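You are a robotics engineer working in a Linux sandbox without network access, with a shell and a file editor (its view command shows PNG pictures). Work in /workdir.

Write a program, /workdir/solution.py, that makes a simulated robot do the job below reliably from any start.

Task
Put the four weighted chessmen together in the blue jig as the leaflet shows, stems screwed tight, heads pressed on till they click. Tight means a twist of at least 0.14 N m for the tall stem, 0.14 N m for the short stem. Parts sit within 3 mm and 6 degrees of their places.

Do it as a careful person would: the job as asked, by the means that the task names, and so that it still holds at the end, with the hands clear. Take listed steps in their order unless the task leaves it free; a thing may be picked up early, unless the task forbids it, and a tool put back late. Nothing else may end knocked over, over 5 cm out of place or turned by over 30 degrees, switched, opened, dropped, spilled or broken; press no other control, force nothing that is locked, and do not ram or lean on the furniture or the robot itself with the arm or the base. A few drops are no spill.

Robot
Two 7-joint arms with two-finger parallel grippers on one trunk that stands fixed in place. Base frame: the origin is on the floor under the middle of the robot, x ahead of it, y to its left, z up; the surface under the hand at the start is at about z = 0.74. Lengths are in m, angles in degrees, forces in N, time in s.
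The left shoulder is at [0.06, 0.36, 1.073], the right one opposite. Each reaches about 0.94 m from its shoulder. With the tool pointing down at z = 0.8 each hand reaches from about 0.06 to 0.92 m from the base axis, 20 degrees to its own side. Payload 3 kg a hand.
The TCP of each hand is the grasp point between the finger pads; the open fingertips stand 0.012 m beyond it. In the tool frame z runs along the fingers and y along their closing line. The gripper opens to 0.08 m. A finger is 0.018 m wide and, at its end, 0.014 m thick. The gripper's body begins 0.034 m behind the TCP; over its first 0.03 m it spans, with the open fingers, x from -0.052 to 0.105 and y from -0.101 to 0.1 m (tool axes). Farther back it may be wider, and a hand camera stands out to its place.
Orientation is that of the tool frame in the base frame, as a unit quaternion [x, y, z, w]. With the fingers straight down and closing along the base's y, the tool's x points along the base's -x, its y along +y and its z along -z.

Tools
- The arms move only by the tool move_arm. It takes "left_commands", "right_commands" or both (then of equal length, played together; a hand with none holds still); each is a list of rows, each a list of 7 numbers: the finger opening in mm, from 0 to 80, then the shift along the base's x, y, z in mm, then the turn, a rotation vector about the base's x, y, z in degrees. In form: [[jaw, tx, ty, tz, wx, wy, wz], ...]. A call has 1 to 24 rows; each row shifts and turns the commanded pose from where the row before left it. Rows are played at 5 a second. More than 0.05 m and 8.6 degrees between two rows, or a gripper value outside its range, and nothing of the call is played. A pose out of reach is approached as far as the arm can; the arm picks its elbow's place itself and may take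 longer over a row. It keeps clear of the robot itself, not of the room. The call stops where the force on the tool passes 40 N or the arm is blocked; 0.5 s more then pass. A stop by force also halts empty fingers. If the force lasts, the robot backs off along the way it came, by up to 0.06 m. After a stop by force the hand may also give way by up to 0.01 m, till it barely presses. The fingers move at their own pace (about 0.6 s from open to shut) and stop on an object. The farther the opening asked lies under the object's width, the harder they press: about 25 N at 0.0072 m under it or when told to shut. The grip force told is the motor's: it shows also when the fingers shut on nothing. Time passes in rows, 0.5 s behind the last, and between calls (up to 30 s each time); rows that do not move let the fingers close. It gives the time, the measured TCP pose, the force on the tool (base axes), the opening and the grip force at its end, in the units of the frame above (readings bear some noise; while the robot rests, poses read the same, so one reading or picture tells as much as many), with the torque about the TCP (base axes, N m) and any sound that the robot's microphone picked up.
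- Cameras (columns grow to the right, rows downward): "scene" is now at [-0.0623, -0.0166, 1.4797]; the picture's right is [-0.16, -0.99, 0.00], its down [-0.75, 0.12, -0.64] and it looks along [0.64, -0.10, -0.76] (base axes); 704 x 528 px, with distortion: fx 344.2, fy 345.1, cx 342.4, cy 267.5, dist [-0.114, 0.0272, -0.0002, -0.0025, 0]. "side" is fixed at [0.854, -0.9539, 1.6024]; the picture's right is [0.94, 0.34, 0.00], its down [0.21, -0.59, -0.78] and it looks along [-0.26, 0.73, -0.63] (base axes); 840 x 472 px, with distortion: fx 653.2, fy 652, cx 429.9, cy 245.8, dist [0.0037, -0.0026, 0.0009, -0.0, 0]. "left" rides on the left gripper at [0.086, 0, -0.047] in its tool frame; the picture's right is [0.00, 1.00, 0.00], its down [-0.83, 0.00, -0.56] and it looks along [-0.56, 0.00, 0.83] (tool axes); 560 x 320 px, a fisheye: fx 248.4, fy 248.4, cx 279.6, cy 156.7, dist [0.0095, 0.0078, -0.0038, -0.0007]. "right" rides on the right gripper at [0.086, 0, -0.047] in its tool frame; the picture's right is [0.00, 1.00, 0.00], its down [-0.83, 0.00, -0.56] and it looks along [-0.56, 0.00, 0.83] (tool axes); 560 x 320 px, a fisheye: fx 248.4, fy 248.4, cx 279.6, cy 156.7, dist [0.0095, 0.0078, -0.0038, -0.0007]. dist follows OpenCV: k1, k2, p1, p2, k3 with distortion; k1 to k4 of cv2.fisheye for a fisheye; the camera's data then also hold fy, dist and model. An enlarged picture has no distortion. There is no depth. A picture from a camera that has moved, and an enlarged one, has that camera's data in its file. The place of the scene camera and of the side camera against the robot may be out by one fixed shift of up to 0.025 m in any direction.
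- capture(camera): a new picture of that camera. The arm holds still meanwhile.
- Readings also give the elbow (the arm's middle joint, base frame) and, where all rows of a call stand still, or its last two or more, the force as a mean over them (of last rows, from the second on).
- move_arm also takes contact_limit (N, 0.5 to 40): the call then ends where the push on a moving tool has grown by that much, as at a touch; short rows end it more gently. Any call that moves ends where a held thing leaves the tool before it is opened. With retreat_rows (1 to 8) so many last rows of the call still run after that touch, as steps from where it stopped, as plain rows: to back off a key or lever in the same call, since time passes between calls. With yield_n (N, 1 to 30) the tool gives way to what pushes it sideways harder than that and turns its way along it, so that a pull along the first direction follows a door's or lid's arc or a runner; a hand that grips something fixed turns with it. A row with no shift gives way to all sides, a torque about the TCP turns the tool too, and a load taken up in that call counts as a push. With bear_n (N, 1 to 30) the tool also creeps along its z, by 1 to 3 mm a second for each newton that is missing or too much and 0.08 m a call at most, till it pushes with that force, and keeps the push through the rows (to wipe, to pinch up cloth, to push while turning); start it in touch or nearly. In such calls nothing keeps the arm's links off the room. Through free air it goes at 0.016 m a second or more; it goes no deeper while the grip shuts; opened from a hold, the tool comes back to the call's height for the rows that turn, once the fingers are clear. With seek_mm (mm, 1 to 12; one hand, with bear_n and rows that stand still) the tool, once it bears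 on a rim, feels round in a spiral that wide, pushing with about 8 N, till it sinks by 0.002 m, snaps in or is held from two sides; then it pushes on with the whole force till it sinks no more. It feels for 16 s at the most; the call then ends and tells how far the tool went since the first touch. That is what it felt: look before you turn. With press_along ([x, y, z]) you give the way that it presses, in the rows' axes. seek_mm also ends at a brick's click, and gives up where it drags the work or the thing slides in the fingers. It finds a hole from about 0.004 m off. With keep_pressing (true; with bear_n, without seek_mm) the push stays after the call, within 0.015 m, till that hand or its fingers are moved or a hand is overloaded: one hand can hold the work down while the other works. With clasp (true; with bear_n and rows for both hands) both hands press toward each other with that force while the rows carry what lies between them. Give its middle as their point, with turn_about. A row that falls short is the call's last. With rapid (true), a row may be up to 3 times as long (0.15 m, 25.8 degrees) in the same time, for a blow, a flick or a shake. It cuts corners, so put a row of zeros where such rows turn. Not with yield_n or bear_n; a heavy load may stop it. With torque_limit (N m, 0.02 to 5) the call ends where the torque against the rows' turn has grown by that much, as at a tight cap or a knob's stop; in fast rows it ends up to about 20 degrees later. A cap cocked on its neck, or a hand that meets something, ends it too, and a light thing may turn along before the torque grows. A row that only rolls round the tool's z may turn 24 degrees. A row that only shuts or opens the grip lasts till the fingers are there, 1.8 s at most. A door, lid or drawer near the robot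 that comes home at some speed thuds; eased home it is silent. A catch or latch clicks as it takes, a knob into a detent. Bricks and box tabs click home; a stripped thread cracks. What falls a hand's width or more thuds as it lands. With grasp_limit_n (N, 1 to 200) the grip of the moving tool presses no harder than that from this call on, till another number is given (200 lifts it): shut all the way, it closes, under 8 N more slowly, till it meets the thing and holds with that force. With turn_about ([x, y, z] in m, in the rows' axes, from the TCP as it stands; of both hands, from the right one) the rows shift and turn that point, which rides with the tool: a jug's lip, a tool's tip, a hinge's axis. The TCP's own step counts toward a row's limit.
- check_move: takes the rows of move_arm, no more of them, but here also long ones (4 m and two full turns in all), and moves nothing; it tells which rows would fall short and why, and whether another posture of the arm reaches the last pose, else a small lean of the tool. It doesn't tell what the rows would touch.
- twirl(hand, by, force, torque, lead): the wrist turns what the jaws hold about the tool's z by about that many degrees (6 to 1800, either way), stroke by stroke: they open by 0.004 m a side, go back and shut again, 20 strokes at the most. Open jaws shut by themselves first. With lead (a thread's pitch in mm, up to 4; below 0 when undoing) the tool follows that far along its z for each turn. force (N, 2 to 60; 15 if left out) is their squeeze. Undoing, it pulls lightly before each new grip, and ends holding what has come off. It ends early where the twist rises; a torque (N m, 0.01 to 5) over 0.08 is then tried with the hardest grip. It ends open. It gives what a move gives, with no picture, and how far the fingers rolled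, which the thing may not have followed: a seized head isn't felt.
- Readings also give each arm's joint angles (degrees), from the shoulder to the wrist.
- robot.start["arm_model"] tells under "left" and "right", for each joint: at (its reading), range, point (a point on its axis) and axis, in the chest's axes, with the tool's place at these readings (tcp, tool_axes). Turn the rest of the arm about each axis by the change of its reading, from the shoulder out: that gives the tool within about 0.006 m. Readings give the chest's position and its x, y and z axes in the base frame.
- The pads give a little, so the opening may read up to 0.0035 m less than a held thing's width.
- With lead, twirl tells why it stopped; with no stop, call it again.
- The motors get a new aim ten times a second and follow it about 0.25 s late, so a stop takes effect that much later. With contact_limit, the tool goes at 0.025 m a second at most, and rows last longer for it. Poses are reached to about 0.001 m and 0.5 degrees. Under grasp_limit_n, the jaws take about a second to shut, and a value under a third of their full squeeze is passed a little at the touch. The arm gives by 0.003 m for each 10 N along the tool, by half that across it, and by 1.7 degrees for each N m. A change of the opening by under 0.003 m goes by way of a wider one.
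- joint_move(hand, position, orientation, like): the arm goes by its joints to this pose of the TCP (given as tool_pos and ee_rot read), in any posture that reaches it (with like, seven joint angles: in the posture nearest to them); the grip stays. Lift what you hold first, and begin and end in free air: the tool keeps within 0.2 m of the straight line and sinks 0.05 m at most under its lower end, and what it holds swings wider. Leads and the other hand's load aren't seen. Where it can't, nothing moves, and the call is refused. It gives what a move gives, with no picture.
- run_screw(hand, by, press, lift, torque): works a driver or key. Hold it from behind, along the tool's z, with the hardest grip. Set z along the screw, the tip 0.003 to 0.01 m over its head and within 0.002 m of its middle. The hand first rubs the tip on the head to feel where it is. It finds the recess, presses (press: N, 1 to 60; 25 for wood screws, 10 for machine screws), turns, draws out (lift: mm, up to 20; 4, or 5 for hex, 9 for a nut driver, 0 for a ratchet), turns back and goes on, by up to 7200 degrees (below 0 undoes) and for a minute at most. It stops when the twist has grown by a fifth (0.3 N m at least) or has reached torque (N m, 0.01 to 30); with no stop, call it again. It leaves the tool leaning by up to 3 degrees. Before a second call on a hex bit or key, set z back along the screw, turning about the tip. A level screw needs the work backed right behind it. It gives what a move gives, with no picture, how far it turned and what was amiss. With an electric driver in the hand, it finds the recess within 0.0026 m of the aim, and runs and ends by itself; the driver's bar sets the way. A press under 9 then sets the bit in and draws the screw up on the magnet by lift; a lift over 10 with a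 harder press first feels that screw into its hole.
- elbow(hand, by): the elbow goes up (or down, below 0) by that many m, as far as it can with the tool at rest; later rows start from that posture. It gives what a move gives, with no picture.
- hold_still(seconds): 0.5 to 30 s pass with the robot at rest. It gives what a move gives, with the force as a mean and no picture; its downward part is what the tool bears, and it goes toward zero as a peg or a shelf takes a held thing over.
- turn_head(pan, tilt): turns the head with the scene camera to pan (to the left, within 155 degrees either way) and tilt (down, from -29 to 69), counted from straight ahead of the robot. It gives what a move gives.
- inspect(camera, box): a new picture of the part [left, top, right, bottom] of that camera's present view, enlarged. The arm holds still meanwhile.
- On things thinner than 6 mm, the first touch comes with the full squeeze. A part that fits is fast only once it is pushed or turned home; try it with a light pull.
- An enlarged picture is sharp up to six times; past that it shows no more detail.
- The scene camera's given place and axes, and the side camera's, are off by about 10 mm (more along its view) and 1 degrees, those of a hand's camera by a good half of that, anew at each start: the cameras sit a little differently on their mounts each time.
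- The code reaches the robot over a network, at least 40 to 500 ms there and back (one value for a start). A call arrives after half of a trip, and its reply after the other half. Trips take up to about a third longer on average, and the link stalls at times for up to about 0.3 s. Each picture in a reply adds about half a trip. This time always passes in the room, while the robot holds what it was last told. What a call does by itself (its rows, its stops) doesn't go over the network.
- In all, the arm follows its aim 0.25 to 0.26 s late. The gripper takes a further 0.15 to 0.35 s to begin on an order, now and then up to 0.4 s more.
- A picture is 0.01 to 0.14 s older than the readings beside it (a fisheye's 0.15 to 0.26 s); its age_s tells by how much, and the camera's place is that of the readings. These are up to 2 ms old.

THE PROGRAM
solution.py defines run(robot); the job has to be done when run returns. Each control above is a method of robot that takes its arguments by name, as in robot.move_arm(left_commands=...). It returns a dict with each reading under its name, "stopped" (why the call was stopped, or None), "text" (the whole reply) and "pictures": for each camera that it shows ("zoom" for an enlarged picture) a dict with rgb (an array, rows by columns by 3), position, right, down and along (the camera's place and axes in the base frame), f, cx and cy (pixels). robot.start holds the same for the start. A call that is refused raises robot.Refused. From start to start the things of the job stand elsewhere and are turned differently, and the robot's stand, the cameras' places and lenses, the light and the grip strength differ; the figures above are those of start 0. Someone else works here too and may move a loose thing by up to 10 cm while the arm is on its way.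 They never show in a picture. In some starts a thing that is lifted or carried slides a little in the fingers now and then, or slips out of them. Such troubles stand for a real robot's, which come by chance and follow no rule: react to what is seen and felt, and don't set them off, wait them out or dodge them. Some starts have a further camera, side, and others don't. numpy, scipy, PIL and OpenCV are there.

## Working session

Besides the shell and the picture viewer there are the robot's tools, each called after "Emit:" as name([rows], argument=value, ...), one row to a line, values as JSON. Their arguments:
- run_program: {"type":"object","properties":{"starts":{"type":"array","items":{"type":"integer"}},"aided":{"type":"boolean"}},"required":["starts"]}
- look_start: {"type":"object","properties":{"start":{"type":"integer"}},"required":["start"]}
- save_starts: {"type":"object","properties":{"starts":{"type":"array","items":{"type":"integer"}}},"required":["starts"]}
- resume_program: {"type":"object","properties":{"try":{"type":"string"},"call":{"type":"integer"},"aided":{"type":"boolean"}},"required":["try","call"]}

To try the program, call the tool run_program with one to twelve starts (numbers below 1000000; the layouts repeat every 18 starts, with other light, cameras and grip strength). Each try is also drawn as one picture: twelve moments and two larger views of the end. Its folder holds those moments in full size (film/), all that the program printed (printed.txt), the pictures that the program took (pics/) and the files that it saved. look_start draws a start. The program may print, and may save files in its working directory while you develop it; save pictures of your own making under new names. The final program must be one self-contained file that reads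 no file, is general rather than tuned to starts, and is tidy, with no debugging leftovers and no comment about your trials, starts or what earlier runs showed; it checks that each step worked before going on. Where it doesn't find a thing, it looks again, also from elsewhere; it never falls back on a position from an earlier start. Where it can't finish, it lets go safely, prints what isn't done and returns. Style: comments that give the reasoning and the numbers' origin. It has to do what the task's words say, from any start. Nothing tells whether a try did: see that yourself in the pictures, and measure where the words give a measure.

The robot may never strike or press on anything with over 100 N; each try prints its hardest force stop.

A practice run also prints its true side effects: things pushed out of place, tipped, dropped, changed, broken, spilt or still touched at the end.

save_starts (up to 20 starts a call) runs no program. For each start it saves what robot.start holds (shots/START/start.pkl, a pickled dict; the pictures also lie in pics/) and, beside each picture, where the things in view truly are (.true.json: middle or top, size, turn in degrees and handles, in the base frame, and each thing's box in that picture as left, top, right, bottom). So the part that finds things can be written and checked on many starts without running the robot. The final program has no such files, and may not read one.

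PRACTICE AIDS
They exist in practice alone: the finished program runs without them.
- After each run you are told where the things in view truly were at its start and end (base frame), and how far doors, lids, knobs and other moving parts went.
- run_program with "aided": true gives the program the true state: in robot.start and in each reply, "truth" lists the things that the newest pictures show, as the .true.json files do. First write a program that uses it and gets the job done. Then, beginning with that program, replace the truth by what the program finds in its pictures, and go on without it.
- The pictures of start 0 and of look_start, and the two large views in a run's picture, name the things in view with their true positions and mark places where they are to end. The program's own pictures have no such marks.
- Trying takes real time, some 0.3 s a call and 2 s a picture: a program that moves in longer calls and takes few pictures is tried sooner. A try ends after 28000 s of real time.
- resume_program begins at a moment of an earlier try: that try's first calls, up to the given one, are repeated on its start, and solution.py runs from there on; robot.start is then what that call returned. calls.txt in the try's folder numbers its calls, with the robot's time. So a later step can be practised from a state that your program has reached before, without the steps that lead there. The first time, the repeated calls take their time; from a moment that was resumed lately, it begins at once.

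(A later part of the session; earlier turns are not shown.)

```bash
cd /workdir/dev/src; cat 10_base.py 12_dev.py 15_shapes.py
```

```text
import contextlib
import functools
import itertools
import math

import cv2
import numpy as np
from scipy.ndimage import gaussian_filter1d
from scipy.spatial import ConvexHull, cKDTree
from scipy.spatial.transform import Rotation

# Lengths are in mm and angles in degrees throughout; only the robot's own calls use metres.
UP = np.array([0.0, 0.0, 1.0])


def turn(vector):
    """The matrix of a rotation vector."""
    return cv2.Rodrigues(np.radians(np.asarray(vector, float)))[0]


def turn_between(a, b):
    """The rotation vector, in base axes, that takes orientation a to b."""
    return Rotation.from_matrix(b @ a.T).as_rotvec(degrees=True)


def swing(a, b):
    """The matrix of the shortest turn from direction a to direction b."""
    hinge = np.cross(a, b)
    return turn(unit(hinge) * math.degrees(math.atan2(length(hinge), a @ b)))


def about_z(angle):
    return turn([0, 0, angle])


def tool_axes(yaw, lean=0.0):
    """Fingers down, closing line level. A positive lean lowers the camera's side of the hand."""
    return about_z(yaw) @ turn([0, -lean, 0]) @ np.diag([-1.0, 1.0, -1.0])


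def yaw_of(tool):
    return math.degrees(math.atan2(-tool[0, 1], tool[1, 1]))


def lean_of(up):
    """The tool's lean, from the upward direction in its frame."""
    return math.degrees(math.atan2(-up[0], -up[2]))


def bearing(vector):
    return math.degrees(math.atan2(vector[1], vector[0]))


def wrap(angle, period=360.0):
    return (angle + period / 2) % period - period / 2


def length(vector):
    return float(np.linalg.norm(vector))


def unit(vectors):
    return vectors / (np.linalg.norm(vectors, axis=-1, keepdims=True) + 1e-9)


# DEV-BEGIN
import pickle, traceback, time
np.set_printoptions(suppress=True, precision=1, linewidth=250)
FAULTS = {}
DEV = dict(log=None, t=0.0, n=0, truth=[], fits=[], pics=[], tables=[], faults=FAULTS)
def note(*a):
    if DEV['log']: print('%6.1f' % DEV['t'], *[round(float(v), 2) if isinstance(v, (float, np.floating)) else v for v in a], file=DEV['log'], flush=True)
def dev_start(robot):
    DEV['log'] = open('log.txt', 'w'); DEV['cpu'] = time.process_time()
def dev_crash():
    note('CRASH', traceback.format_exc()); print('CRASH', traceback.format_exc()[-300:]); return ['crash']
def dev_end():
    note('END cpu', time.process_time() - DEV['cpu'], 'pictures', DEV['n']); dev_dump()
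def dev_dump():
    pickle.dump(dict(fits=DEV['fits'], pics=DEV['pics'], tables=DEV['tables'], exams=DEV.get('exams', []), mounts=DEV.get('mounts'), jig=DEV.get('jig')), open('data.pkl', 'wb'))
def dev_reply(arm, r):
    DEV['t'] = r.get('time_s', DEV['t'])
    if r.get('truth'): DEV['truth'] = r['truth']
    extra = [l[:150] for l in r.get('text', '').split('\n') if l and not l.startswith(('left_', 'right_', 'time_s', 'chest', 'head pan', 'right joints', 'left joints', 'stops so'))]
    note('  .', arm.side[0], arm.pose, 'F', arm.force, 'Tz', round(float(arm.torque[2]), 2), 'o', round(arm.opening, 1), 'q', arm.joints[[2, 3, 6]].round(), extra or '')
def dev_picture(r, name, camera):
    DEV['n'] += 1
    DEV['truth'] = r.get('truth', [])
    DEV['pics'].append(dict({k: v for k, v in r['pictures'][name].items() if k != 'rgb'}, camera=camera, t=DEV['t'], truth=DEV['truth']))
    if DEV['n'] % 40 == 0: dev_dump()
def dev_fit(tag, guess, found, view, hand=None):
    T = [t for t in DEV['truth'] if t['name'].replace('steel ', '') == guess.kind.name]
    t = min(T, key=lambda t: length(np.array(t['centre']) * 1000 - guess.centre), default=None)
    mid = lambda th: th.place(UP * th.kind.height / 2)
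    true = '' if t is None else ('true-found', np.array(t['centre']) * 1000 - mid(found), 'yaw', round(float(wrap(t['yaw'] - found.yaw, found.kind.period or 360))), 'tilt', t['tilt'])
    d = mid(found) - mid(guess)
    note(tag, str(guess), 'pic', DEV['n'], 'score', found.score, 'moved', d if hand is None else d @ hand.axes, turn_between(guess.axes, found.axes) @ (np.eye(3) if hand is None else hand.axes), *true)
    DEV['fits'].append(dict(tag=tag, kind=guess.kind.name, tone=guess.tone, guess=(guess.at, guess.axes), found=(found.at, found.axes, found.score), n=DEV['n'], eye=view.eye, axes=view.axes, truth=t, tool=None if hand is None else (hand.at, hand.axes)))
def dev_stock(job):
    W = job.table; DEV['mounts'], DEV['jig'] = job.cameras.mounts, (W.jig.at, W.jig.axes)
    note('stock', len(W.loose), 'weakest', [f'{t} {t.at.round()} {t.tilt:.0f} {t.score:.2f}' for t in W.loose if t.score < 0.62 or t.tilt > 5], 'rack', W.rack and round(W.rack.score, 2), 'missing', [(k.name, t) for k, t in W.missing()])
    DEV['tables'].append(dict(n=DEV['n'], jig=DEV['jig'], rack=W.rack and (W.rack.at, W.rack.axes), built=W.built_over, furn=W.furniture.astype(np.float32), loose=[(t.kind.name, t.tone, t.at, t.axes) for t in W.loose], seated={k: len(v) for k, v in W.seated.items()}))
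def dev_examined(job, spot, count, fits):
    near = best_first(f for f in fits if length(f.centre[:2] - spot) < 60)[:1]
    T = [t for t in DEV['truth'] if near and t['name'].replace('steel ', '') == near[0].kind.name]
    t = min(T, key=lambda t: length(np.array(t['centre']) * 1000 - near[0].centre), default=None)
    note('examined', spot, 'pic', DEV['n'], count, *[f'{f} {f.centre} tilt {f.tilt:.0f} score {f.score:.2f}' for f in near], *(['true-found', np.array(t['centre']) * 1000 - near[0].place(UP * near[0].kind.height / 2), 'tilt', t['tilt']] if t else []))
    DEV.setdefault('exams', []).append(dict(spot=spot, n=DEV['n'], count=count, table=len(DEV['tables']) - 1))
def dev_fault(job, where, hand, home):
    todo = DEV['faults'].pop((where, str(home)), None)
    if todo is None: return
    note('FAULT', where, str(home), todo); print('FAULT', where, home, todo)
    if todo != 'raise':
        if any(todo): hand.follow([hand.pose + [*todo, 0, 0]], 10)
        hand.let_go(hand.grip.opening)
    raise Trouble('injected')
# DEV-END


# ---------------------------------------------------------------------------------------------------------
# The things of the job. Sizes were measured in enlarged pictures of the parts. A shape is a list of convex
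# pieces, each given by its corners; z is the part's axis and z = 0 its underside.

def lathe(*rings, sides=24, centre=(0.0, 0.0)):
    """A convex piece turned from (radius, height) pairs."""
    angles = np.arange(sides) * 2 * math.pi / sides
    return np.vstack([np.c_[centre[0] + r * np.cos(angles), centre[1] + r * np.sin(angles), np.full(sides, z)]
                      for r, z in rings])


def block(xs, ys, zs):
    return np.array(list(itertools.product(xs, ys, zs)), float)


def hexagon(flats, *heights):
    return lathe(*[(flats / math.sqrt(3), z) for z in heights], sides=6)


def foot_shape(flats):
    return [hexagon(flats, 0, 14), lathe((3.9, 14), (3.9, 34), sides=12)]


def stem_shape(rim, waist, collar):
    return [lathe((rim, 0), (rim, 5), (rim - 1.5, 6.2)), lathe((rim - 1.5, 6), (rim - 1.5, 11.3), waist[0]),
            lathe(*waist), lathe(waist[1], (7.5, 31)), lathe((7.5, 31), (7.5, collar - 7)),
            lathe((7.5, collar - 7), (11, collar - 3), (11, collar)),
            lathe((3.35, collar), (3.35, collar + 8), sides=12)]


def ring_of(count, radius, start=0.0):
    return [about_z(start + i * 360 / count)[:2, 0] * radius for i in range(count)]


NECK = [lathe((10, 0), (10, 3), (8.5, 4.2)), lathe((8.5, 4), (8.5, 13.5))]
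MITRE = [(8.5, 10), (10.2, 16), (10, 22), (7, 29), (3.5, 32)]
MERLON_TOPS = [np.array([about_z(45 + 90 * i + angle) @ [radius, 0, 28] for radius, half in ((13, 31.5), (9.5, -26.5))
                         for angle in np.linspace(-half, half, 5)]) for i in range(4)]


def edge_loops(loops, spacing=0.7):
    """Points along closed chains of edges; each row holds a point and its edge's direction."""
    rows = []
    for corners in loops:
        for a, b in zip(corners, np.roll(corners, -1, 0)):
            count = max(1, round(length(b - a) / spacing))
            rows += [np.r_[a + (b - a) * (i + 0.5) / count, b - a] for i in range(count)]
    return np.array(rows)


def slit_edge(height):
    """Where a plane through that height on the axis, rising by 0.9 toward -x, cuts the bishop's mitre."""
    angles, z = np.radians(np.linspace(93, 267, 30)), height
    for _ in range(8):
        radius = np.interp(z, *np.transpose(MITRE)[::-1])
        z = height - 0.9 * radius * np.cos(angles)
    return np.c_[radius * np.cos(angles), radius * np.sin(angles), z]


def skin_of(pieces, spacing=3.0):
    """Points all over the surface, for measuring clearances."""
    points = []
    for piece in pieces:
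        for a, b, c in piece[ConvexHull(piece).simplices]:
            count = math.ceil(max(length(a - b), length(b - c), length(a - c)) / spacing)
            u, v = np.argwhere(np.tri(count + 1)[::-1]).T[:, :, None] / count
            points.append(a + u * (b - a) + v * (c - a))
    return thin_out(np.vstack(points), spacing)


def thin_out(points, spacing):
    return points[np.unique(np.rint(points / spacing), axis=0, return_index=True)[1]]


class Kind:
    """A sort of part. `grip` holds the height of the TCP and that of the band which the pads touch, `middle` is
    the height of its centre of mass, and after a turn by `period` its outline is the same (0: after any turn).
    `shown` are the pieces whose outline is looked for, and `marks` the edges that tell how a head is turned."""

    def __init__(self, name, pieces, grip, grip_width, middle, period=0, shown=None, marks=()):
        self.name, self.pieces, self.period, self.marks = name, pieces, period, edge_loops(marks)
        self.role = name.split()[-1]
        self.most_tilt = 90 if self.role == 'weight' else 180  # a weight is the same either way up
        (self.grip_at, self.band), self.grip_width, self.middle = grip, grip_width, middle
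        self.shown = shown or pieces
        self.corners = np.vstack(pieces)
        self.height = self.corners[:, 2].max()
        self.radius = np.hypot(*self.corners[:, :2].T).max()
        # Let go at little more than half of the tilt that would tip it over, it drops back on its underside.
        underside = self.corners[self.corners[:, 2] == 0]
        self.safe_tilt = 0.55 * math.degrees(math.atan2(underside[:, 1].max(), middle))
        self.skin = skin_of(pieces)
        self.box = np.array([[self.corners.min(0), self.corners.max(0)]])
        self.faces = [ConvexHull(piece).equations for piece in pieces]
        lattice = block(*[np.arange(low + 1.5, high, 3) for low, high in self.box[0].T])
        self.core = lattice[self.contains(lattice)]

    def contains(self, points):
        return np.any([(points @ faces[:, :3].T + faces[:, 3]).max(1) < 0 for faces in self.faces], axis=0)

    def rest_height(self, axes):
        """How high its centre of mass is over level ground."""
        return -((self.corners - UP * self.middle) @ axes[2]).min()

    def upright_axes(self):
        step = {'rack': 3, 'foot': 12}.get(self.role, 45)
        return [about_z(yaw) for yaw in range(0, max(1, self.period), step)]

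    def fallen_axes(self):
        """The ways it can lie: at each tilt where its middle is lower than at the tilts next to it."""
        spin = about_z(30 if self.role == 'foot' else 90)
        poses = [turn([0, tilt, 0]) @ spin for tilt in range(182)]
        level = np.array([self.rest_height(axes) for axes in poses])
        rests = [i for i in range(45, self.most_tilt + 1) if level[i] <= level[i - 8:i + 9].min()]
        return [about_z(yaw) @ poses[i] for i in rests for yaw in range(0, 360 if i < 178 else 1, 12)]

    def any_axes(self):
        """All ways it can be turned, 15 to 20 degrees apart."""
        spins = (0, 20, 40) if self.role == 'foot' else (0,)
        return [about_z(heading) @ turn([0, tilt, 0]) @ about_z(spin) for spin in spins
                for tilt in range(0, self.most_tilt + 1, 15)
                for heading in np.linspace(0, 360, max(1, round(20 * math.sin(math.radians(tilt)))), endpoint=False)]


def weight_kind(name, width):
    # Polished steel mirrors the table in its side, so only the top face shows a dependable outline.
    return Kind(name, [lathe((width / 2, 0), (width / 2, 10))], (14, 6.5), width, 5,
                shown=[lathe((width / 2, 10), sides=36)])


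LARGE_FOOT = Kind('large foot', foot_shape(46), (19.2, 10.8), 46, 8, 60)
SMALL_FOOT = Kind('small foot', foot_shape(40), (19.2, 10.8), 40, 8, 60)
LARGE_WEIGHT = weight_kind('large weight', 28)
SMALL_WEIGHT = weight_kind('small weight', 23)
TALL_STEM = Kind('tall stem', stem_shape(19, [(12.5, 17.5), (9, 25)], 73), (53, 51), 15, 30)
SHORT_STEM = Kind('short stem', stem_shape(16.5, [(10.4, 16.5), (8.4, 24)], 53), (38, 36.5), 15, 22)
KING = Kind('king head', NECK + [lathe((8.5, 13.5), (13, 26), (13, 28), (7, 31)),
                                 block((-2.25, 2.25), (-2.25, 2.25), (31, 46)),
                                 block((-7, 7), (-2.25, 2.25), (37, 42))], (25, 27), 26, 19, 180,
            marks=[block(xs, (-2.25, 2.25), [z])[[0, 1, 3, 2]]
                   for xs, z in (((-7, -2.25), 42), ((-2.25, 2.25), 46), ((2.25, 7), 42))])
QUEEN = Kind('queen head', NECK + [lathe((8.5, 13.5), (14, 28), (14, 30)), lathe((6, 30), (4, 32), (0.1, 33))]
             + [lathe((1.7, 30), (1.7, 32), (0.8, 33), sides=6, centre=c) for c in ring_of(8, 11.7)],
             (26, 28), 28, 19, 45, marks=[lathe((1.6, 32), sides=12, centre=c) for c in ring_of(8, 11.7)])
BISHOP = Kind('bishop head', [NECK[0], lathe((8.5, 4), (8.5, 10)), lathe(*MITRE)], (20, 18), 20.4, 16,
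              marks=[np.vstack([slit_edge(18.05), slit_edge(16.35)[::-1]])])
ROOK = Kind('rook head', [lathe((10, 0), (10, 6)), lathe((10, 6), (13, 10), (13, 22))]
            + [np.vstack([top, top - 6 * UP]) for top in MERLON_TOPS], (19, 16), 26, 14, 90, marks=MERLON_TOPS)
RACK_PLATE = block((-115, 115), (-22, 22), (0, 8))
RACK = Kind('grey rack', [RACK_PLATE] + [lathe((3.2, 8), (3.2, 16), centre=(x, 0)) for x in (-90, -30, 30, 90)],
            (0, 0), 0, 4, 180, shown=[RACK_PLATE])

# The jig's x runs along its row of pockets from the rook to the king, its y from the back to the labels.
JIG = Kind('blue jig', [block((-152, 152), (-36, 46), (0, 13))], (0, 0), 0, 6, 360)
JIG_TABS = skin_of([block((side * 152, side * 172), (-12, 12), (0, 11)) for side in (-1, 1)])
POCKET_FLOOR, POCKET_PLAY = 8.0, 1.2

# The leaflet's chessmen: the pocket's place along the jig, the colour, and the parts from the bottom up.
CHESSMEN = {
    'rook': (-114, 'black', (SMALL_FOOT, SMALL_WEIGHT, SHORT_STEM, ROOK)),
    'bishop': (-38, 'white', (SMALL_FOOT, SMALL_WEIGHT, SHORT_STEM, BISHOP)),
    'queen': (38, 'black', (LARGE_FOOT, LARGE_WEIGHT, TALL_STEM, QUEEN)),
    'king': (114, 'white', (LARGE_FOOT, LARGE_WEIGHT, TALL_STEM, KING)),
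}


class Thing:
    """A part, the rack or the jig, where it is believed to be; `score` is how much of its outline was seen."""

    def __init__(self, kind, tone, at, axes, score=0.0):
        self.kind, self.tone, self.score = kind, tone, score
        self.at, self.axes = np.array(at, float), np.array(axes, float)

    def __str__(self):
        return f'{self.tone} {self.kind.name}'

    def moved(self, at=None, axes=None):
        return Thing(self.kind, self.tone, self.at if at is None else at, self.axes if axes is None else axes)

    def place(self, points):
        return np.asarray(points, float) @ self.axes.T + self.at

    def local(self, points):
        return (points - self.at) @ self.axes

    def in_frame(self, origin, axes):
        return self.moved((self.at - origin) @ axes, axes.T @ self.axes)

    def from_frame(self, origin, axes):
        return self.moved(origin + axes @ self.at, axes @ self.axes)

    @property
    def centre(self):
        return self.at + self.axes[:, 2] * self.kind.middle

    @property
    def tilt(self):
        return math.degrees(math.acos(np.clip(self.axes[2, 2], -1, 1)))

    @property
    def yaw(self):
        return bearing(self.axes[:, 0])

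    @property
    def skin(self):
        return self.place(self.kind.skin)

    def overlaps(self, other):
        """Whether the two share more of their room than a weight does with the stud in its hole (12 %)."""
        return length(self.centre - other.centre) < 80 and any(
            a.kind.contains(a.local(b.place(b.kind.core))).mean() > 0.18 for a, b in ((self, other), (other, self)))
```

```bash
cd /workdir/dev/src; cat 20_vision.py 25_find.py
```

```text
# ---------------------------------------------------------------------------------------------------------
# Seeing: outlines of the known shapes are laid on the edges in the pictures.

class View:
    """A picture with its camera. `mount` corrects the camera's given place and axes, in the camera's own axes."""

    def __init__(self, picture, camera, mount):
        self.lens, self.camera = picture, camera
        self.size = np.array(picture['rgb'].shape[1::-1])
        u, _, vt = np.linalg.svd([picture['right'], picture['down'], picture['along']])
        self.given = np.array(picture['position']) * 1000, (u @ vt).T
        self.correct(mount)

    def correct(self, mount):
        self.eye = self.given[0] + self.given[1] @ mount[:3]
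        self.axes = self.given[1] @ turn(mount[3:])

    def project(self, points):
        lens = self.lens
        seen = (points - self.eye) @ self.axes
        xy = seen[..., :2] / np.maximum(seen[..., 2:], 1e-3)
        r2 = (xy ** 2).sum(-1, keepdims=True)
        if lens.get('model') == 'fisheye':
            r = np.sqrt(r2) + 1e-9
            angle = np.arctan(r)
            xy = xy * angle * np.polyval([*lens['dist'][::-1], 1], angle ** 2) / r
        elif lens.get('model'):
            k1, k2, p1, p2, k3 = lens['dist']
            xy = (xy * np.polyval([k3, k2, k1, 1], r2) + 2 * xy * (xy @ [p2, p1])[..., None] + r2 * [p2, p1])
        return xy * [lens['f'], lens.get('fy', lens['f'])] + [lens['cx'], lens['cy']]

    def sharpness(self, point):
        """Pixels for each mm at that point."""
        return self.lens['f'] / length(point - self.eye)

    def usable(self, columns, rows):
        inside = (columns >= 0) & (rows >= 0) & (columns <= self.size[0] - 1) & (rows <= self.size[1] - 1)
        if self.lens.get('model') != 'fisheye':
            return inside
        # The fingers fill the bottom of a hand's picture, and the lens leaves its corners black.
        right, down = (columns - self.lens['cx']) / self.lens['f'], (rows - self.lens['cy']) / self.lens['f']
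        return inside & (down < 0.27) & (np.hypot(right, down) < 1.0)

    def shows(self, point, margin=0.0):
        around = margin * np.array([[1, 0, 0], [-1, 0, 0], [0, 1, 0], [0, -1, 0]])
        return self.usable(*self.project(point + around).T).all()

    @functools.lru_cache(maxsize=8)
    def layers(self):
        """Each tone has a measure that rises from a thing of that tone to the wood or the jig around it."""
        rgb = cv2.GaussianBlur(self.lens['rgb'].astype(np.float32), (0, 0), 0.6)
        rgb[~self.usable(*np.ogrid[:self.size[1], :self.size[0]][::-1])] = np.nan
        red, green, blue = cv2.split(rgb)
        high, low = np.maximum(np.maximum(red, green), blue), np.minimum(np.minimum(red, green), blue)
        return {'black': high, 'white': high - 1.35 * low, 'steel': high - low, 'blue': red - blue,
                'pocket': 3 * blue, 'warmth': (red - blue) / (red + blue + 20)}

    def wood(self):
        """The table's warmth and brightness in this picture; it is the warmest large thing in any of them."""
        warmth, light = self.layers()['warmth'][::3, ::3], self.layers()['black'][::3, ::3]
        table = warmth > 0.35
        return (np.median(warmth[table]), np.median(light[table])) if table.mean() > 0.03 else (0.6, 190.0)

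    def lookup(self, name, pixels):
        flat = np.clip(pixels, -9, 9999).astype(np.float32).reshape(-1, pixels.shape[-2], 2)
        values = cv2.remap(self.layers()[name], flat, None, cv2.INTER_LINEAR, borderValue=np.nan)
        return values.reshape(pixels.shape[:-1])

    def sample(self, name, points):
        return self.lookup(name, self.project(points))

    def contrast(self, tone, inside, outside, greys):
        """The rise from pixels inside a thing of that tone to pixels outside it. With `greys`, the thing may be
        seen against the rack or another part, where any step in brightness counts."""
        rise = self.lookup(tone, outside) - self.lookup(tone, inside)
        if greys:
            light = self.lookup('black', outside)
            grey = self.lookup('steel', outside) < 0.4 * light + 10
            rise = np.maximum(rise, 2 * grey * abs(light - self.lookup('black', inside)))
        return rise


# The hand cameras' place and line of sight in the tool frame, from the robot's description.
CAMERA_PLACE, CAMERA_ALONG = np.array([86.0, 0, -47]), np.array([-0.56, 0, 0.83])


class Cameras:
    def __init__(self, robot):
        self.robot = robot
        self.mounts = {camera: np.zeros(6) for camera in ('scene', 'left', 'right')}

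    def capture(self, camera):
        return self.view(self.robot.capture(camera=camera), camera, camera)

    def enlarge(self, whole, points):
        """An enlarged picture of the part of the present view that holds these points."""
        pixels = whole.project(points)
        low = np.clip(pixels.min(0), 0, whole.size - 40)
        high = np.clip(pixels.max(0), low + 40, whole.size)
        return self.view(self.robot.inspect(camera=whole.camera, box=[*map(float, low), *map(float, high)]),
                         'zoom', whole.camera)

    def view(self, reply, name, camera):
        dev_picture(reply, name, camera)  # DEV
        return View(reply['pictures'][name], camera, self.mounts[camera])


def outline(pieces, eye, spacing):
    """Points on the outline of a union of convex pieces as seen from `eye`, and the outward normals there."""
    middle = np.vstack(pieces).mean(0)
    distance = length(middle - eye)
    axes = about_z(bearing(middle - eye)) @ turn([0, math.degrees(math.acos((middle - eye)[2] / distance)), 0])

    def flatten(points):
        seen = (points - eye) @ axes
        return seen[:, :2] / seen[:, 2:] * distance

    hulls, points, tangents = [], [], []
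    for piece in pieces:
        flat = flatten(piece).astype(np.float32)
        loop = cv2.convexHull(flat, returnPoints=False)[:, 0]
        hulls.append(flat[loop])
        loop = np.append(loop, loop[0])
        run = np.append(0, np.hypot(*(flat[loop[1:]] - flat[loop[:-1]]).T).cumsum())
        marks = np.arange(spacing / 2, run[-1], spacing)
        side = np.searchsorted(run, marks) - 1
        edge = piece[loop[side + 1]] - piece[loop[side]]
        points.append(piece[loop[side]] + edge * ((marks - run[side]) / (run[side + 1] - run[side]))[:, None])
        tangents.append(edge)
    points = np.vstack(points)
    normals = unit(np.cross(np.vstack(tangents), points - eye))
    if len(pieces) > 1:
        # A point is on the union's outline if half a mm farther out no piece covers the view.
        low = np.vstack(hulls).min(0) - 2
        cover = np.zeros(((np.vstack(hulls).max(0) - low + 2) * 5).astype(int)[::-1], np.uint8)
        for hull in hulls:
            cv2.fillConvexPoly(cover, np.rint((hull - low) * 5).astype(np.int32), 1)
        column, row = np.rint((flatten(points + 0.5 * normals) - low) * 5).astype(int).T
        free = cover[row, column] == 0
        points, normals = points[free], normals[free]
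    return points, normals


def outline_of(thing, view, spacing=None):
    spacing = spacing or max(0.8, 2.0 / view.sharpness(thing.at), thing.kind.radius / 40)
    return outline([thing.place(piece) for piece in thing.kind.shown], view.eye, spacing)


def find_edges(view, tone, points, normals, reach, greys=False):
    """For each outline point, how far out (mm) the contrast is strongest, and a weight from 0 to 1 for that.

    Points outside the picture get the weight NaN."""
    pixel = 1 / view.sharpness(points.mean(0))
    step = max(pixel / 2, reach / 24)
    span = max(1, round(max(pixel, 0.25) / step))
    count = math.ceil(max(reach, 1.5 * pixel) / step)
    offsets = np.arange(-count - span, count + span + 1) * step
    start = view.project(points)
    pixels = start[:, None] + (view.project(points + normals) - start)[:, None] * offsets[:, None]
    rise = view.contrast(tone, pixels[:, :-2 * span], pixels[:, 2 * span:], greys)
    unseen = np.isnan(rise).any(1)
    rise[unseen] = 0
    best = (rise * (1 - 0.4 * np.linspace(-1, 1, rise.shape[1]) ** 2))[:, 1:-1].argmax(1) + 1
    before, peak, after = (rise[np.arange(len(best)), best + k] for k in (-1, 0, 1))
    fraction = np.clip((after - before) / (2 * np.maximum(2 * peak - before - after, 1e-3)), -1, 1)
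    if tone == 'black':
        # In a black part's own shadow all steps are smaller by as much as the light is.
        light = view.lookup('black', pixels[np.arange(len(best)), best + 2 * span])
        peak = peak * np.clip(view.wood[1] / (np.nan_to_num(light) + 1), 1, 3)
    weight = np.clip((peak - 8) / 25, 0, 1)
    return offsets[best + span] + fraction * step, np.where(unseen, np.nan, weight)


def solve_robustly(rows, misses, weights, noise, prior_rows, prior_misses):
    """Least squares in which edges that belong to something else lose their say."""
    change = np.zeros(rows.shape[1])
    for widen in (3.0, 2.0, 1.3, 1.0, 1.0):
        say = weights / (1 + ((rows @ change - misses) / (noise * widen)) ** 2) ** 2 / noise ** 2
        normal = (rows * say[:, None]).T
        change = np.linalg.solve(normal @ rows + prior_rows.T @ prior_rows,
                                 normal @ misses + prior_rows.T @ prior_misses)
    return change


def motion_rows(points, normals, pivot):
    """How far each outline point moves along its normal for a shift (mm) and a turn (degrees) about `pivot`."""
    return np.c_[normals, np.radians(np.cross(points - pivot, normals))]


def fit(thing, views, slack, reaches=(3.0, 1.5, 1.0), frame=np.eye(3), greys=False):
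    """The thing moved so that its outline lies on the pictures' edges, with its score.

    `slack` is how far it may be expected to shift (mm) and turn (degrees) along the axes of `frame`."""
    views = [view for view in views if view.shows(thing.centre)]
    fitted, total = thing.moved(), np.zeros(6)
    if not views:
        return fitted
    prior = np.kron(np.eye(2), frame.T) / np.array(slack)[:, None]
    for reach in reaches:
        found = []
        for view in views:
            points, normals = outline_of(fitted, view)
            misses, weights = find_edges(view, thing.tone, points, normals, reach, greys)
            noise = math.hypot(0.12, 0.4 / view.sharpness(thing.at), reach / 6)
            found.append(np.c_[motion_rows(points, normals, fitted.centre), misses, weights, 0 * misses + noise])
        found = np.vstack(found)
        found = found[~np.isnan(found[:, 7])]
        if len(found) < 10:
            return thing.moved()
        rows, (misses, weights, noise) = found[:, :6], found[:, 6:].T
        # Neighbouring points share their errors, so they count for a quarter each.
        change = solve_robustly(rows, misses, weights / 4, noise, prior, -prior @ total)
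        total += change
        centre, fitted.axes = fitted.centre + change[:3], turn(change[3:]) @ fitted.axes
        fitted.at = centre - fitted.axes[:, 2] * thing.kind.middle
        fitted.score = float(np.mean(weights * np.exp(-((rows @ change - misses) / (noise + 0.3)) ** 2)))
    return fitted


def read_turn(head, view):
    """The upright head turned so that its marks lie on the picture's edges, or None where they don't show."""
    yaws = np.arange(head.kind.period or 360)
    marks = head.kind.marks.reshape(-1, 2, 3) @ np.array([about_z(-yaw) for yaw in yaws])[:, None]
    points = marks[:, :, 0] + head.at
    normals = unit(np.cross(marks[:, :, 1], points - view.eye))
    facing = (unit(marks[:, :, 0] * [1, 1, 0] + 3 * UP) * unit(view.eye - points)).sum(-1) > 0.15
    scores = np.zeros(len(yaws))
    # The head's own place is known to a few tenths, so the marks are also tried shifted by that much.
    for shift in block((-0.3, 0, 0.3), np.linspace(-0.9, 0.9, 7), [0]) @ view.axes.T:
        inside, outside = (np.array([view.sample(layer, points + shift + side * normals)
                                     for layer in ('black', 'pocket')]) for side in (-0.4, 0.4))
        step = (outside - inside) / (outside + inside + 10)
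        # The slit is darker than the mitre in all colours, and hidden on its far side.
        step = step.min(0) * facing if head.kind is BISHOP else abs(step).max(0)
        scores = np.maximum(scores, np.nan_to_num(np.clip(6 * step, 0, 1)).mean(1))
    best = gaussian_filter1d(scores, 2, mode='wrap').argmax()
    DEV['marks'] = scores[best]  # DEV
    return head.moved(axes=about_z(yaws[best])) if scores[best] > 0.33 else None


def pocket_rims(jig, eye):
    points, normals = [], []
    for along, _, kinds in CHESSMEN.values():
        corners = jig.place(hexagon(kinds[0].grip_width + POCKET_PLAY, JIG.height) + [along, 0, 0])
        for a, b in zip(corners, np.roll(corners, -1, 0)):
            points.append(a + (b - a) * np.linspace(0.15, 0.85, 6)[:, None])
            normals.append(unit(np.cross(b - a, eye - points[-1])))
    return np.vstack(points), np.vstack(normals)


def calibrate(jig, views, mounts):
    """Finds the jig, the table's height and each camera's true mount from the jig's edges in all these views.

    A wrong mount moves the jig differently in views with different wrist turns, which tells the two apart.
    The unknowns are six for the jig, six for each camera, and three for the noise in each view's axes."""
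    cameras = sorted({view.camera for view in views})
    views = [view for view in views if any(view.shows(jig.place([x, 0, 0])) for x in (-114, 0, 114))]
    doubt = np.r_[50, 50, 1.5, 0.01, 0.01, 10, np.tile([12, 12, 12, 1, 1, 1], len(cameras)), [0.04] * 3 * len(views)]
    total = np.r_[np.zeros(6), np.concatenate([mounts[camera] for camera in cameras]), np.zeros(3 * len(views))]
    columns = [np.r_[6 + 6 * cameras.index(view.camera) + np.arange(6), 6 + 6 * len(cameras) + 3 * i + np.arange(3)]
               for i, view in enumerate(views)]
    for reach in (40, 25, 12, 6, 3, 1.5, 1, 1):
        found = []
        for view, own in zip(views, columns):
            view.correct(total[own[:6]] + np.r_[0, 0, 0, total[own[6:]]])
            points, normals = outline_of(jig, view)
            edges = [('blue', points, normals)]
            if reach <= 3:
                # Shadow and reflection blur the lower edges, so the fine rounds take the top face alone.
                top = jig.local(points)[:, 2] > JIG.height - 0.1
                edges = [('blue', points[top], normals[top]), ('pocket', *pocket_rims(jig, view.eye))]
            for layer, points, normals in edges:
                misses, weights = find_edges(view, layer, points, normals, reach)
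                rows = np.zeros((len(points), len(total)))
                rows[:, :6] = motion_rows(points, normals, jig.at)
                camera_rows = -motion_rows(points, normals, view.eye) @ np.kron(np.eye(2), view.axes)
                rows[:, own] = np.c_[camera_rows, camera_rows[:, 3:]]
                noise = math.hypot(0.07, 0.3 / view.sharpness(jig.at), reach / 10)
                found.append(np.c_[rows, misses, weights, 0 * misses + noise][~np.isnan(weights)])
        found = np.vstack(found)
        rows, (misses, weights, noise) = found[:, :-3], found[:, -3:].T
        change = solve_robustly(rows, misses, weights / 4, noise, np.diag(1 / doubt), -total / doubt)
        total += change
        jig = jig.moved(jig.at + change[:3], about_z(change[5]) @ jig.axes)
        jig.score = float(np.mean(weights * (abs(rows @ change - misses) < 2.5 * noise)))
    for i, camera in enumerate(cameras):
        mounts[camera] = total[6 + 6 * i:12 + 6 * i]
    return jig


# The table in cells of 2 mm, and those of them that a leaning hand can reach.
CELL = 2.0
GRID = np.stack(np.meshgrid(np.arange(240, 1100, CELL), np.arange(-720, 720, CELL), [0.0], indexing='ij'), -1)[:, :, 0]
REACHED = ((np.hypot(GRID[..., 0] - 60, abs(GRID[..., 1]) - 360) < 960) & (GRID[..., 0] > 270)
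           & (abs(GRID[..., 1]) < 690)).astype(np.uint8)


def disc(width):
    return cv2.getStructuringElement(cv2.MORPH_ELLIPSE, (int(width / CELL) | 1,) * 2)


def cell_of(points):
    cells = np.clip(np.rint((points[..., :2] - GRID[0, 0, :2]) / CELL), 0, np.array(GRID.shape[:2]) - 1).astype(int)
    return cells[..., 0], cells[..., 1]


def spot_jig(view, table):
    """The jig's rough place: the largest blue patch of its shape on the table, or None."""
    blue = (view.sample('warmth', GRID + UP * (table + JIG.height)) < -0.25).astype(np.uint8)
    patches = cv2.findContours(cv2.morphologyEx(blue, cv2.MORPH_CLOSE, disc(14)), cv2.RETR_EXTERNAL,
                               cv2.CHAIN_APPROX_SIMPLE)[0]
    for patch in sorted(patches, key=cv2.contourArea, reverse=True)[:1]:
        middle, (a, b), angle = cv2.minAreaRect(GRID[patch[:, 0, 1], patch[:, 0, 0], :2].astype(np.float32))
        if 270 < max(a, b) < 390 and 60 < min(a, b) < 125:
            # The labels face the robot, which puts the king on its left.
            return Thing(JIG, 'blue', [*middle, table], about_z((angle if a > b else angle + 90) % 180))
    return None


def not_bare(views, jig, height):
    """The grid's cells at that height where the views agree that they see neither wood nor jig."""
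    seen, bare = np.zeros(GRID.shape[:2]), np.zeros(GRID.shape[:2])
    by_jig = (abs(jig.local(GRID)[..., :2]) < [210, 90]).all(-1)
    for view in views:
        pixels = view.project(GRID + UP * (jig.at[2] + height))
        warmth, light = view.lookup('warmth', pixels), view.lookup('black', pixels)
        seen += ~np.isnan(warmth)
        # Black parts mirror the wood's colour, but far darker.
        bare += (warmth > 0.6 * view.wood[0]) & (light > 0.5 * view.wood[1]) | (warmth < -0.25) & by_jig
    return cv2.morphologyEx(((seen > 0) & (bare <= 0.2 * seen)).astype(np.uint8), cv2.MORPH_OPEN, disc(6))


def best_views(views, point, count=5):
    """The sharpest views of a point, each from a different place."""
    chosen = []
    for view in sorted(views, key=lambda v: (not v.shows(point, 40), -v.sharpness(point))):
        if len(chosen) < count and view.shows(point, 12) and all(length(view.eye - v.eye) > 5 for v in chosen):
            chosen.append(view)
    return chosen


def colours_inside(thing, views):
    """Warmth and brightness, as shares of the wood's, of points just inside the thing's outline."""
    colours = [np.zeros((0, 2))]
    for view in views:
        points, normals = outline_of(thing, view, 3.0)
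        colours.append(np.c_[view.sample('warmth', points - 3 * normals),
                             view.sample('black', points - 3 * normals)] / view.wood)
    colours = np.vstack(colours)
    return colours[~np.isnan(colours).any(1)].T


def tone_fits(thing, views):
    """Black parts show 0.14 to 0.35 of the wood's brightness and white ones over 0.75; only black ones, which
    mirror the table, come near its warmth."""
    warmth, light = colours_inside(thing, views)
    if len(light) == 0:
        return False
    if thing.tone == 'black':
        return np.median(light) < 0.5
    return -0.4 < np.median(warmth) < 0.65 and (thing.tone == 'steel' or np.median(light) > 0.5)


def has_gone(thing, view):
    """Whether the view shows bare wood where the thing should be. What hides it doesn't look like wood."""
    if not view.shows(thing.centre, 30):
        return False
    warmth, light = colours_inside(thing, [view])
    return len(light) > 5 and np.mean((warmth > 0.75) & (light > 0.6)) > 0.85


def best_place(kind, tones, axes, centres, views, greys=False, leeway=1.5):
    """For each tone, the thing at that of the centres where its outline meets the most contrast."""
    middle = centres.mean(0)
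    thing = Thing(kind, None, middle - axes[:, 2] * kind.middle, axes)
    contrast = np.zeros((len(tones), len(centres)))
    for view in views:
        points, normals = outline_of(thing, view, max(3.0, kind.radius / 10))
        moved = (view.project(centres) - view.project(middle))[:, None]
        inside, outside = (view.project(points + side * normals) + moved for side in (-leeway, leeway))
        for i, tone in enumerate(tones):
            rise = np.nan_to_num(view.contrast(tone, inside, outside, greys))
            contrast[i] += np.clip(rise / 60, 0, 1).mean(1) / len(views)
    return [Thing(kind, tone, thing.at + centres[row.argmax()] - middle, axes, row.max())
            for tone, row in zip(tones, contrast)]


def patches(cells):
    """The places of the cells in each connected patch; long patches come in pieces of 70 mm at most."""
    count, labels = cv2.connectedComponents(cells)
    for label in range(1, count):
        spots = GRID[labels == label][:, :2]
        size = np.ptp(spots, axis=0) + 1
        piece = (spots - spots.min(0)) // (size / np.ceil(size / 70))
        for index in np.unique(piece, axis=0):
            yield spots[(piece == index).all(1)]


def best_first(things):
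    return sorted(things, key=lambda thing: -thing.score)


def search_flat(table, spots, views, fallen=False):
    """The best fits at these spots for the missing parts, standing or fallen over on level ground."""
    wanted, floors, guesses = table.missing(), table.floor_at(spots), []
    seeing = best_views(views, np.r_[spots.mean(0), floors.min() + 15])
    for kind in dict.fromkeys(kind for kind, _ in wanted) if seeing else ():
        tones = sorted({tone for k, tone in wanted if k is kind})
        tried = [guess for axes in (kind.fallen_axes() if fallen else kind.upright_axes())
                 for guess in best_place(kind, tones, axes, np.c_[spots, floors + kind.rest_height(axes)],
                                         seeing[:4], greys=table.among_greys(spots.mean(0)))]
        for tone in tones:
            guesses += best_first(guess for guess in tried if guess.tone == tone)[:1 + fallen]
    guesses = [guess for guess in best_first(guesses) if guess.score > 0.3 and tone_fits(guess, seeing)]
    found = []
    for guess in guesses[:3]:
        slack = [3, 3, 1.5, 8, 8, 20] if fallen else [3, 3, 0.7, 0.3, 0.3, 20 if guess.kind.period else 0.1]
        found.append(table.grounded(fit(guess, seeing, slack, greys=table.among_greys(guess.centre))))
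    return found


def search_askew(table, spots, views):
    """The best fits at these spots for the missing parts, turned any way and resting on whatever is there."""
    relief, found = table.relief(), []
    seeing = best_views(views, np.r_[spots.mean(0), table.level + 15])
    for kind, tone in dict.fromkeys(table.missing()) if seeing else ():
        skin, guesses = thin_out(kind.skin, 5) - UP * kind.middle, []
        for axes in kind.any_axes():
            points = skin @ axes.T
            heights = (relief[cell_of(spots[:, None] + points[:, :2])] - points[:, 2]).max(1)
            guesses += best_place(kind, [tone], axes, np.c_[spots, heights], seeing[:3],
                                  greys=table.among_greys(spots.mean(0)), leeway=3)
        found += [fit(guess, seeing, [3, 3, 3, 10, 10, 15], (6, 4, 2.5, 1.5, 1), greys=table.among_greys(guess.centre))
                  for guess in best_first(guesses)[:12]]
    for thing in found:
        thing.score -= 0.04  # what the greater freedom alone gains over a part that rests on level ground
    return [table.grounded(thing) for thing in found if tone_fits(thing, seeing)]
```

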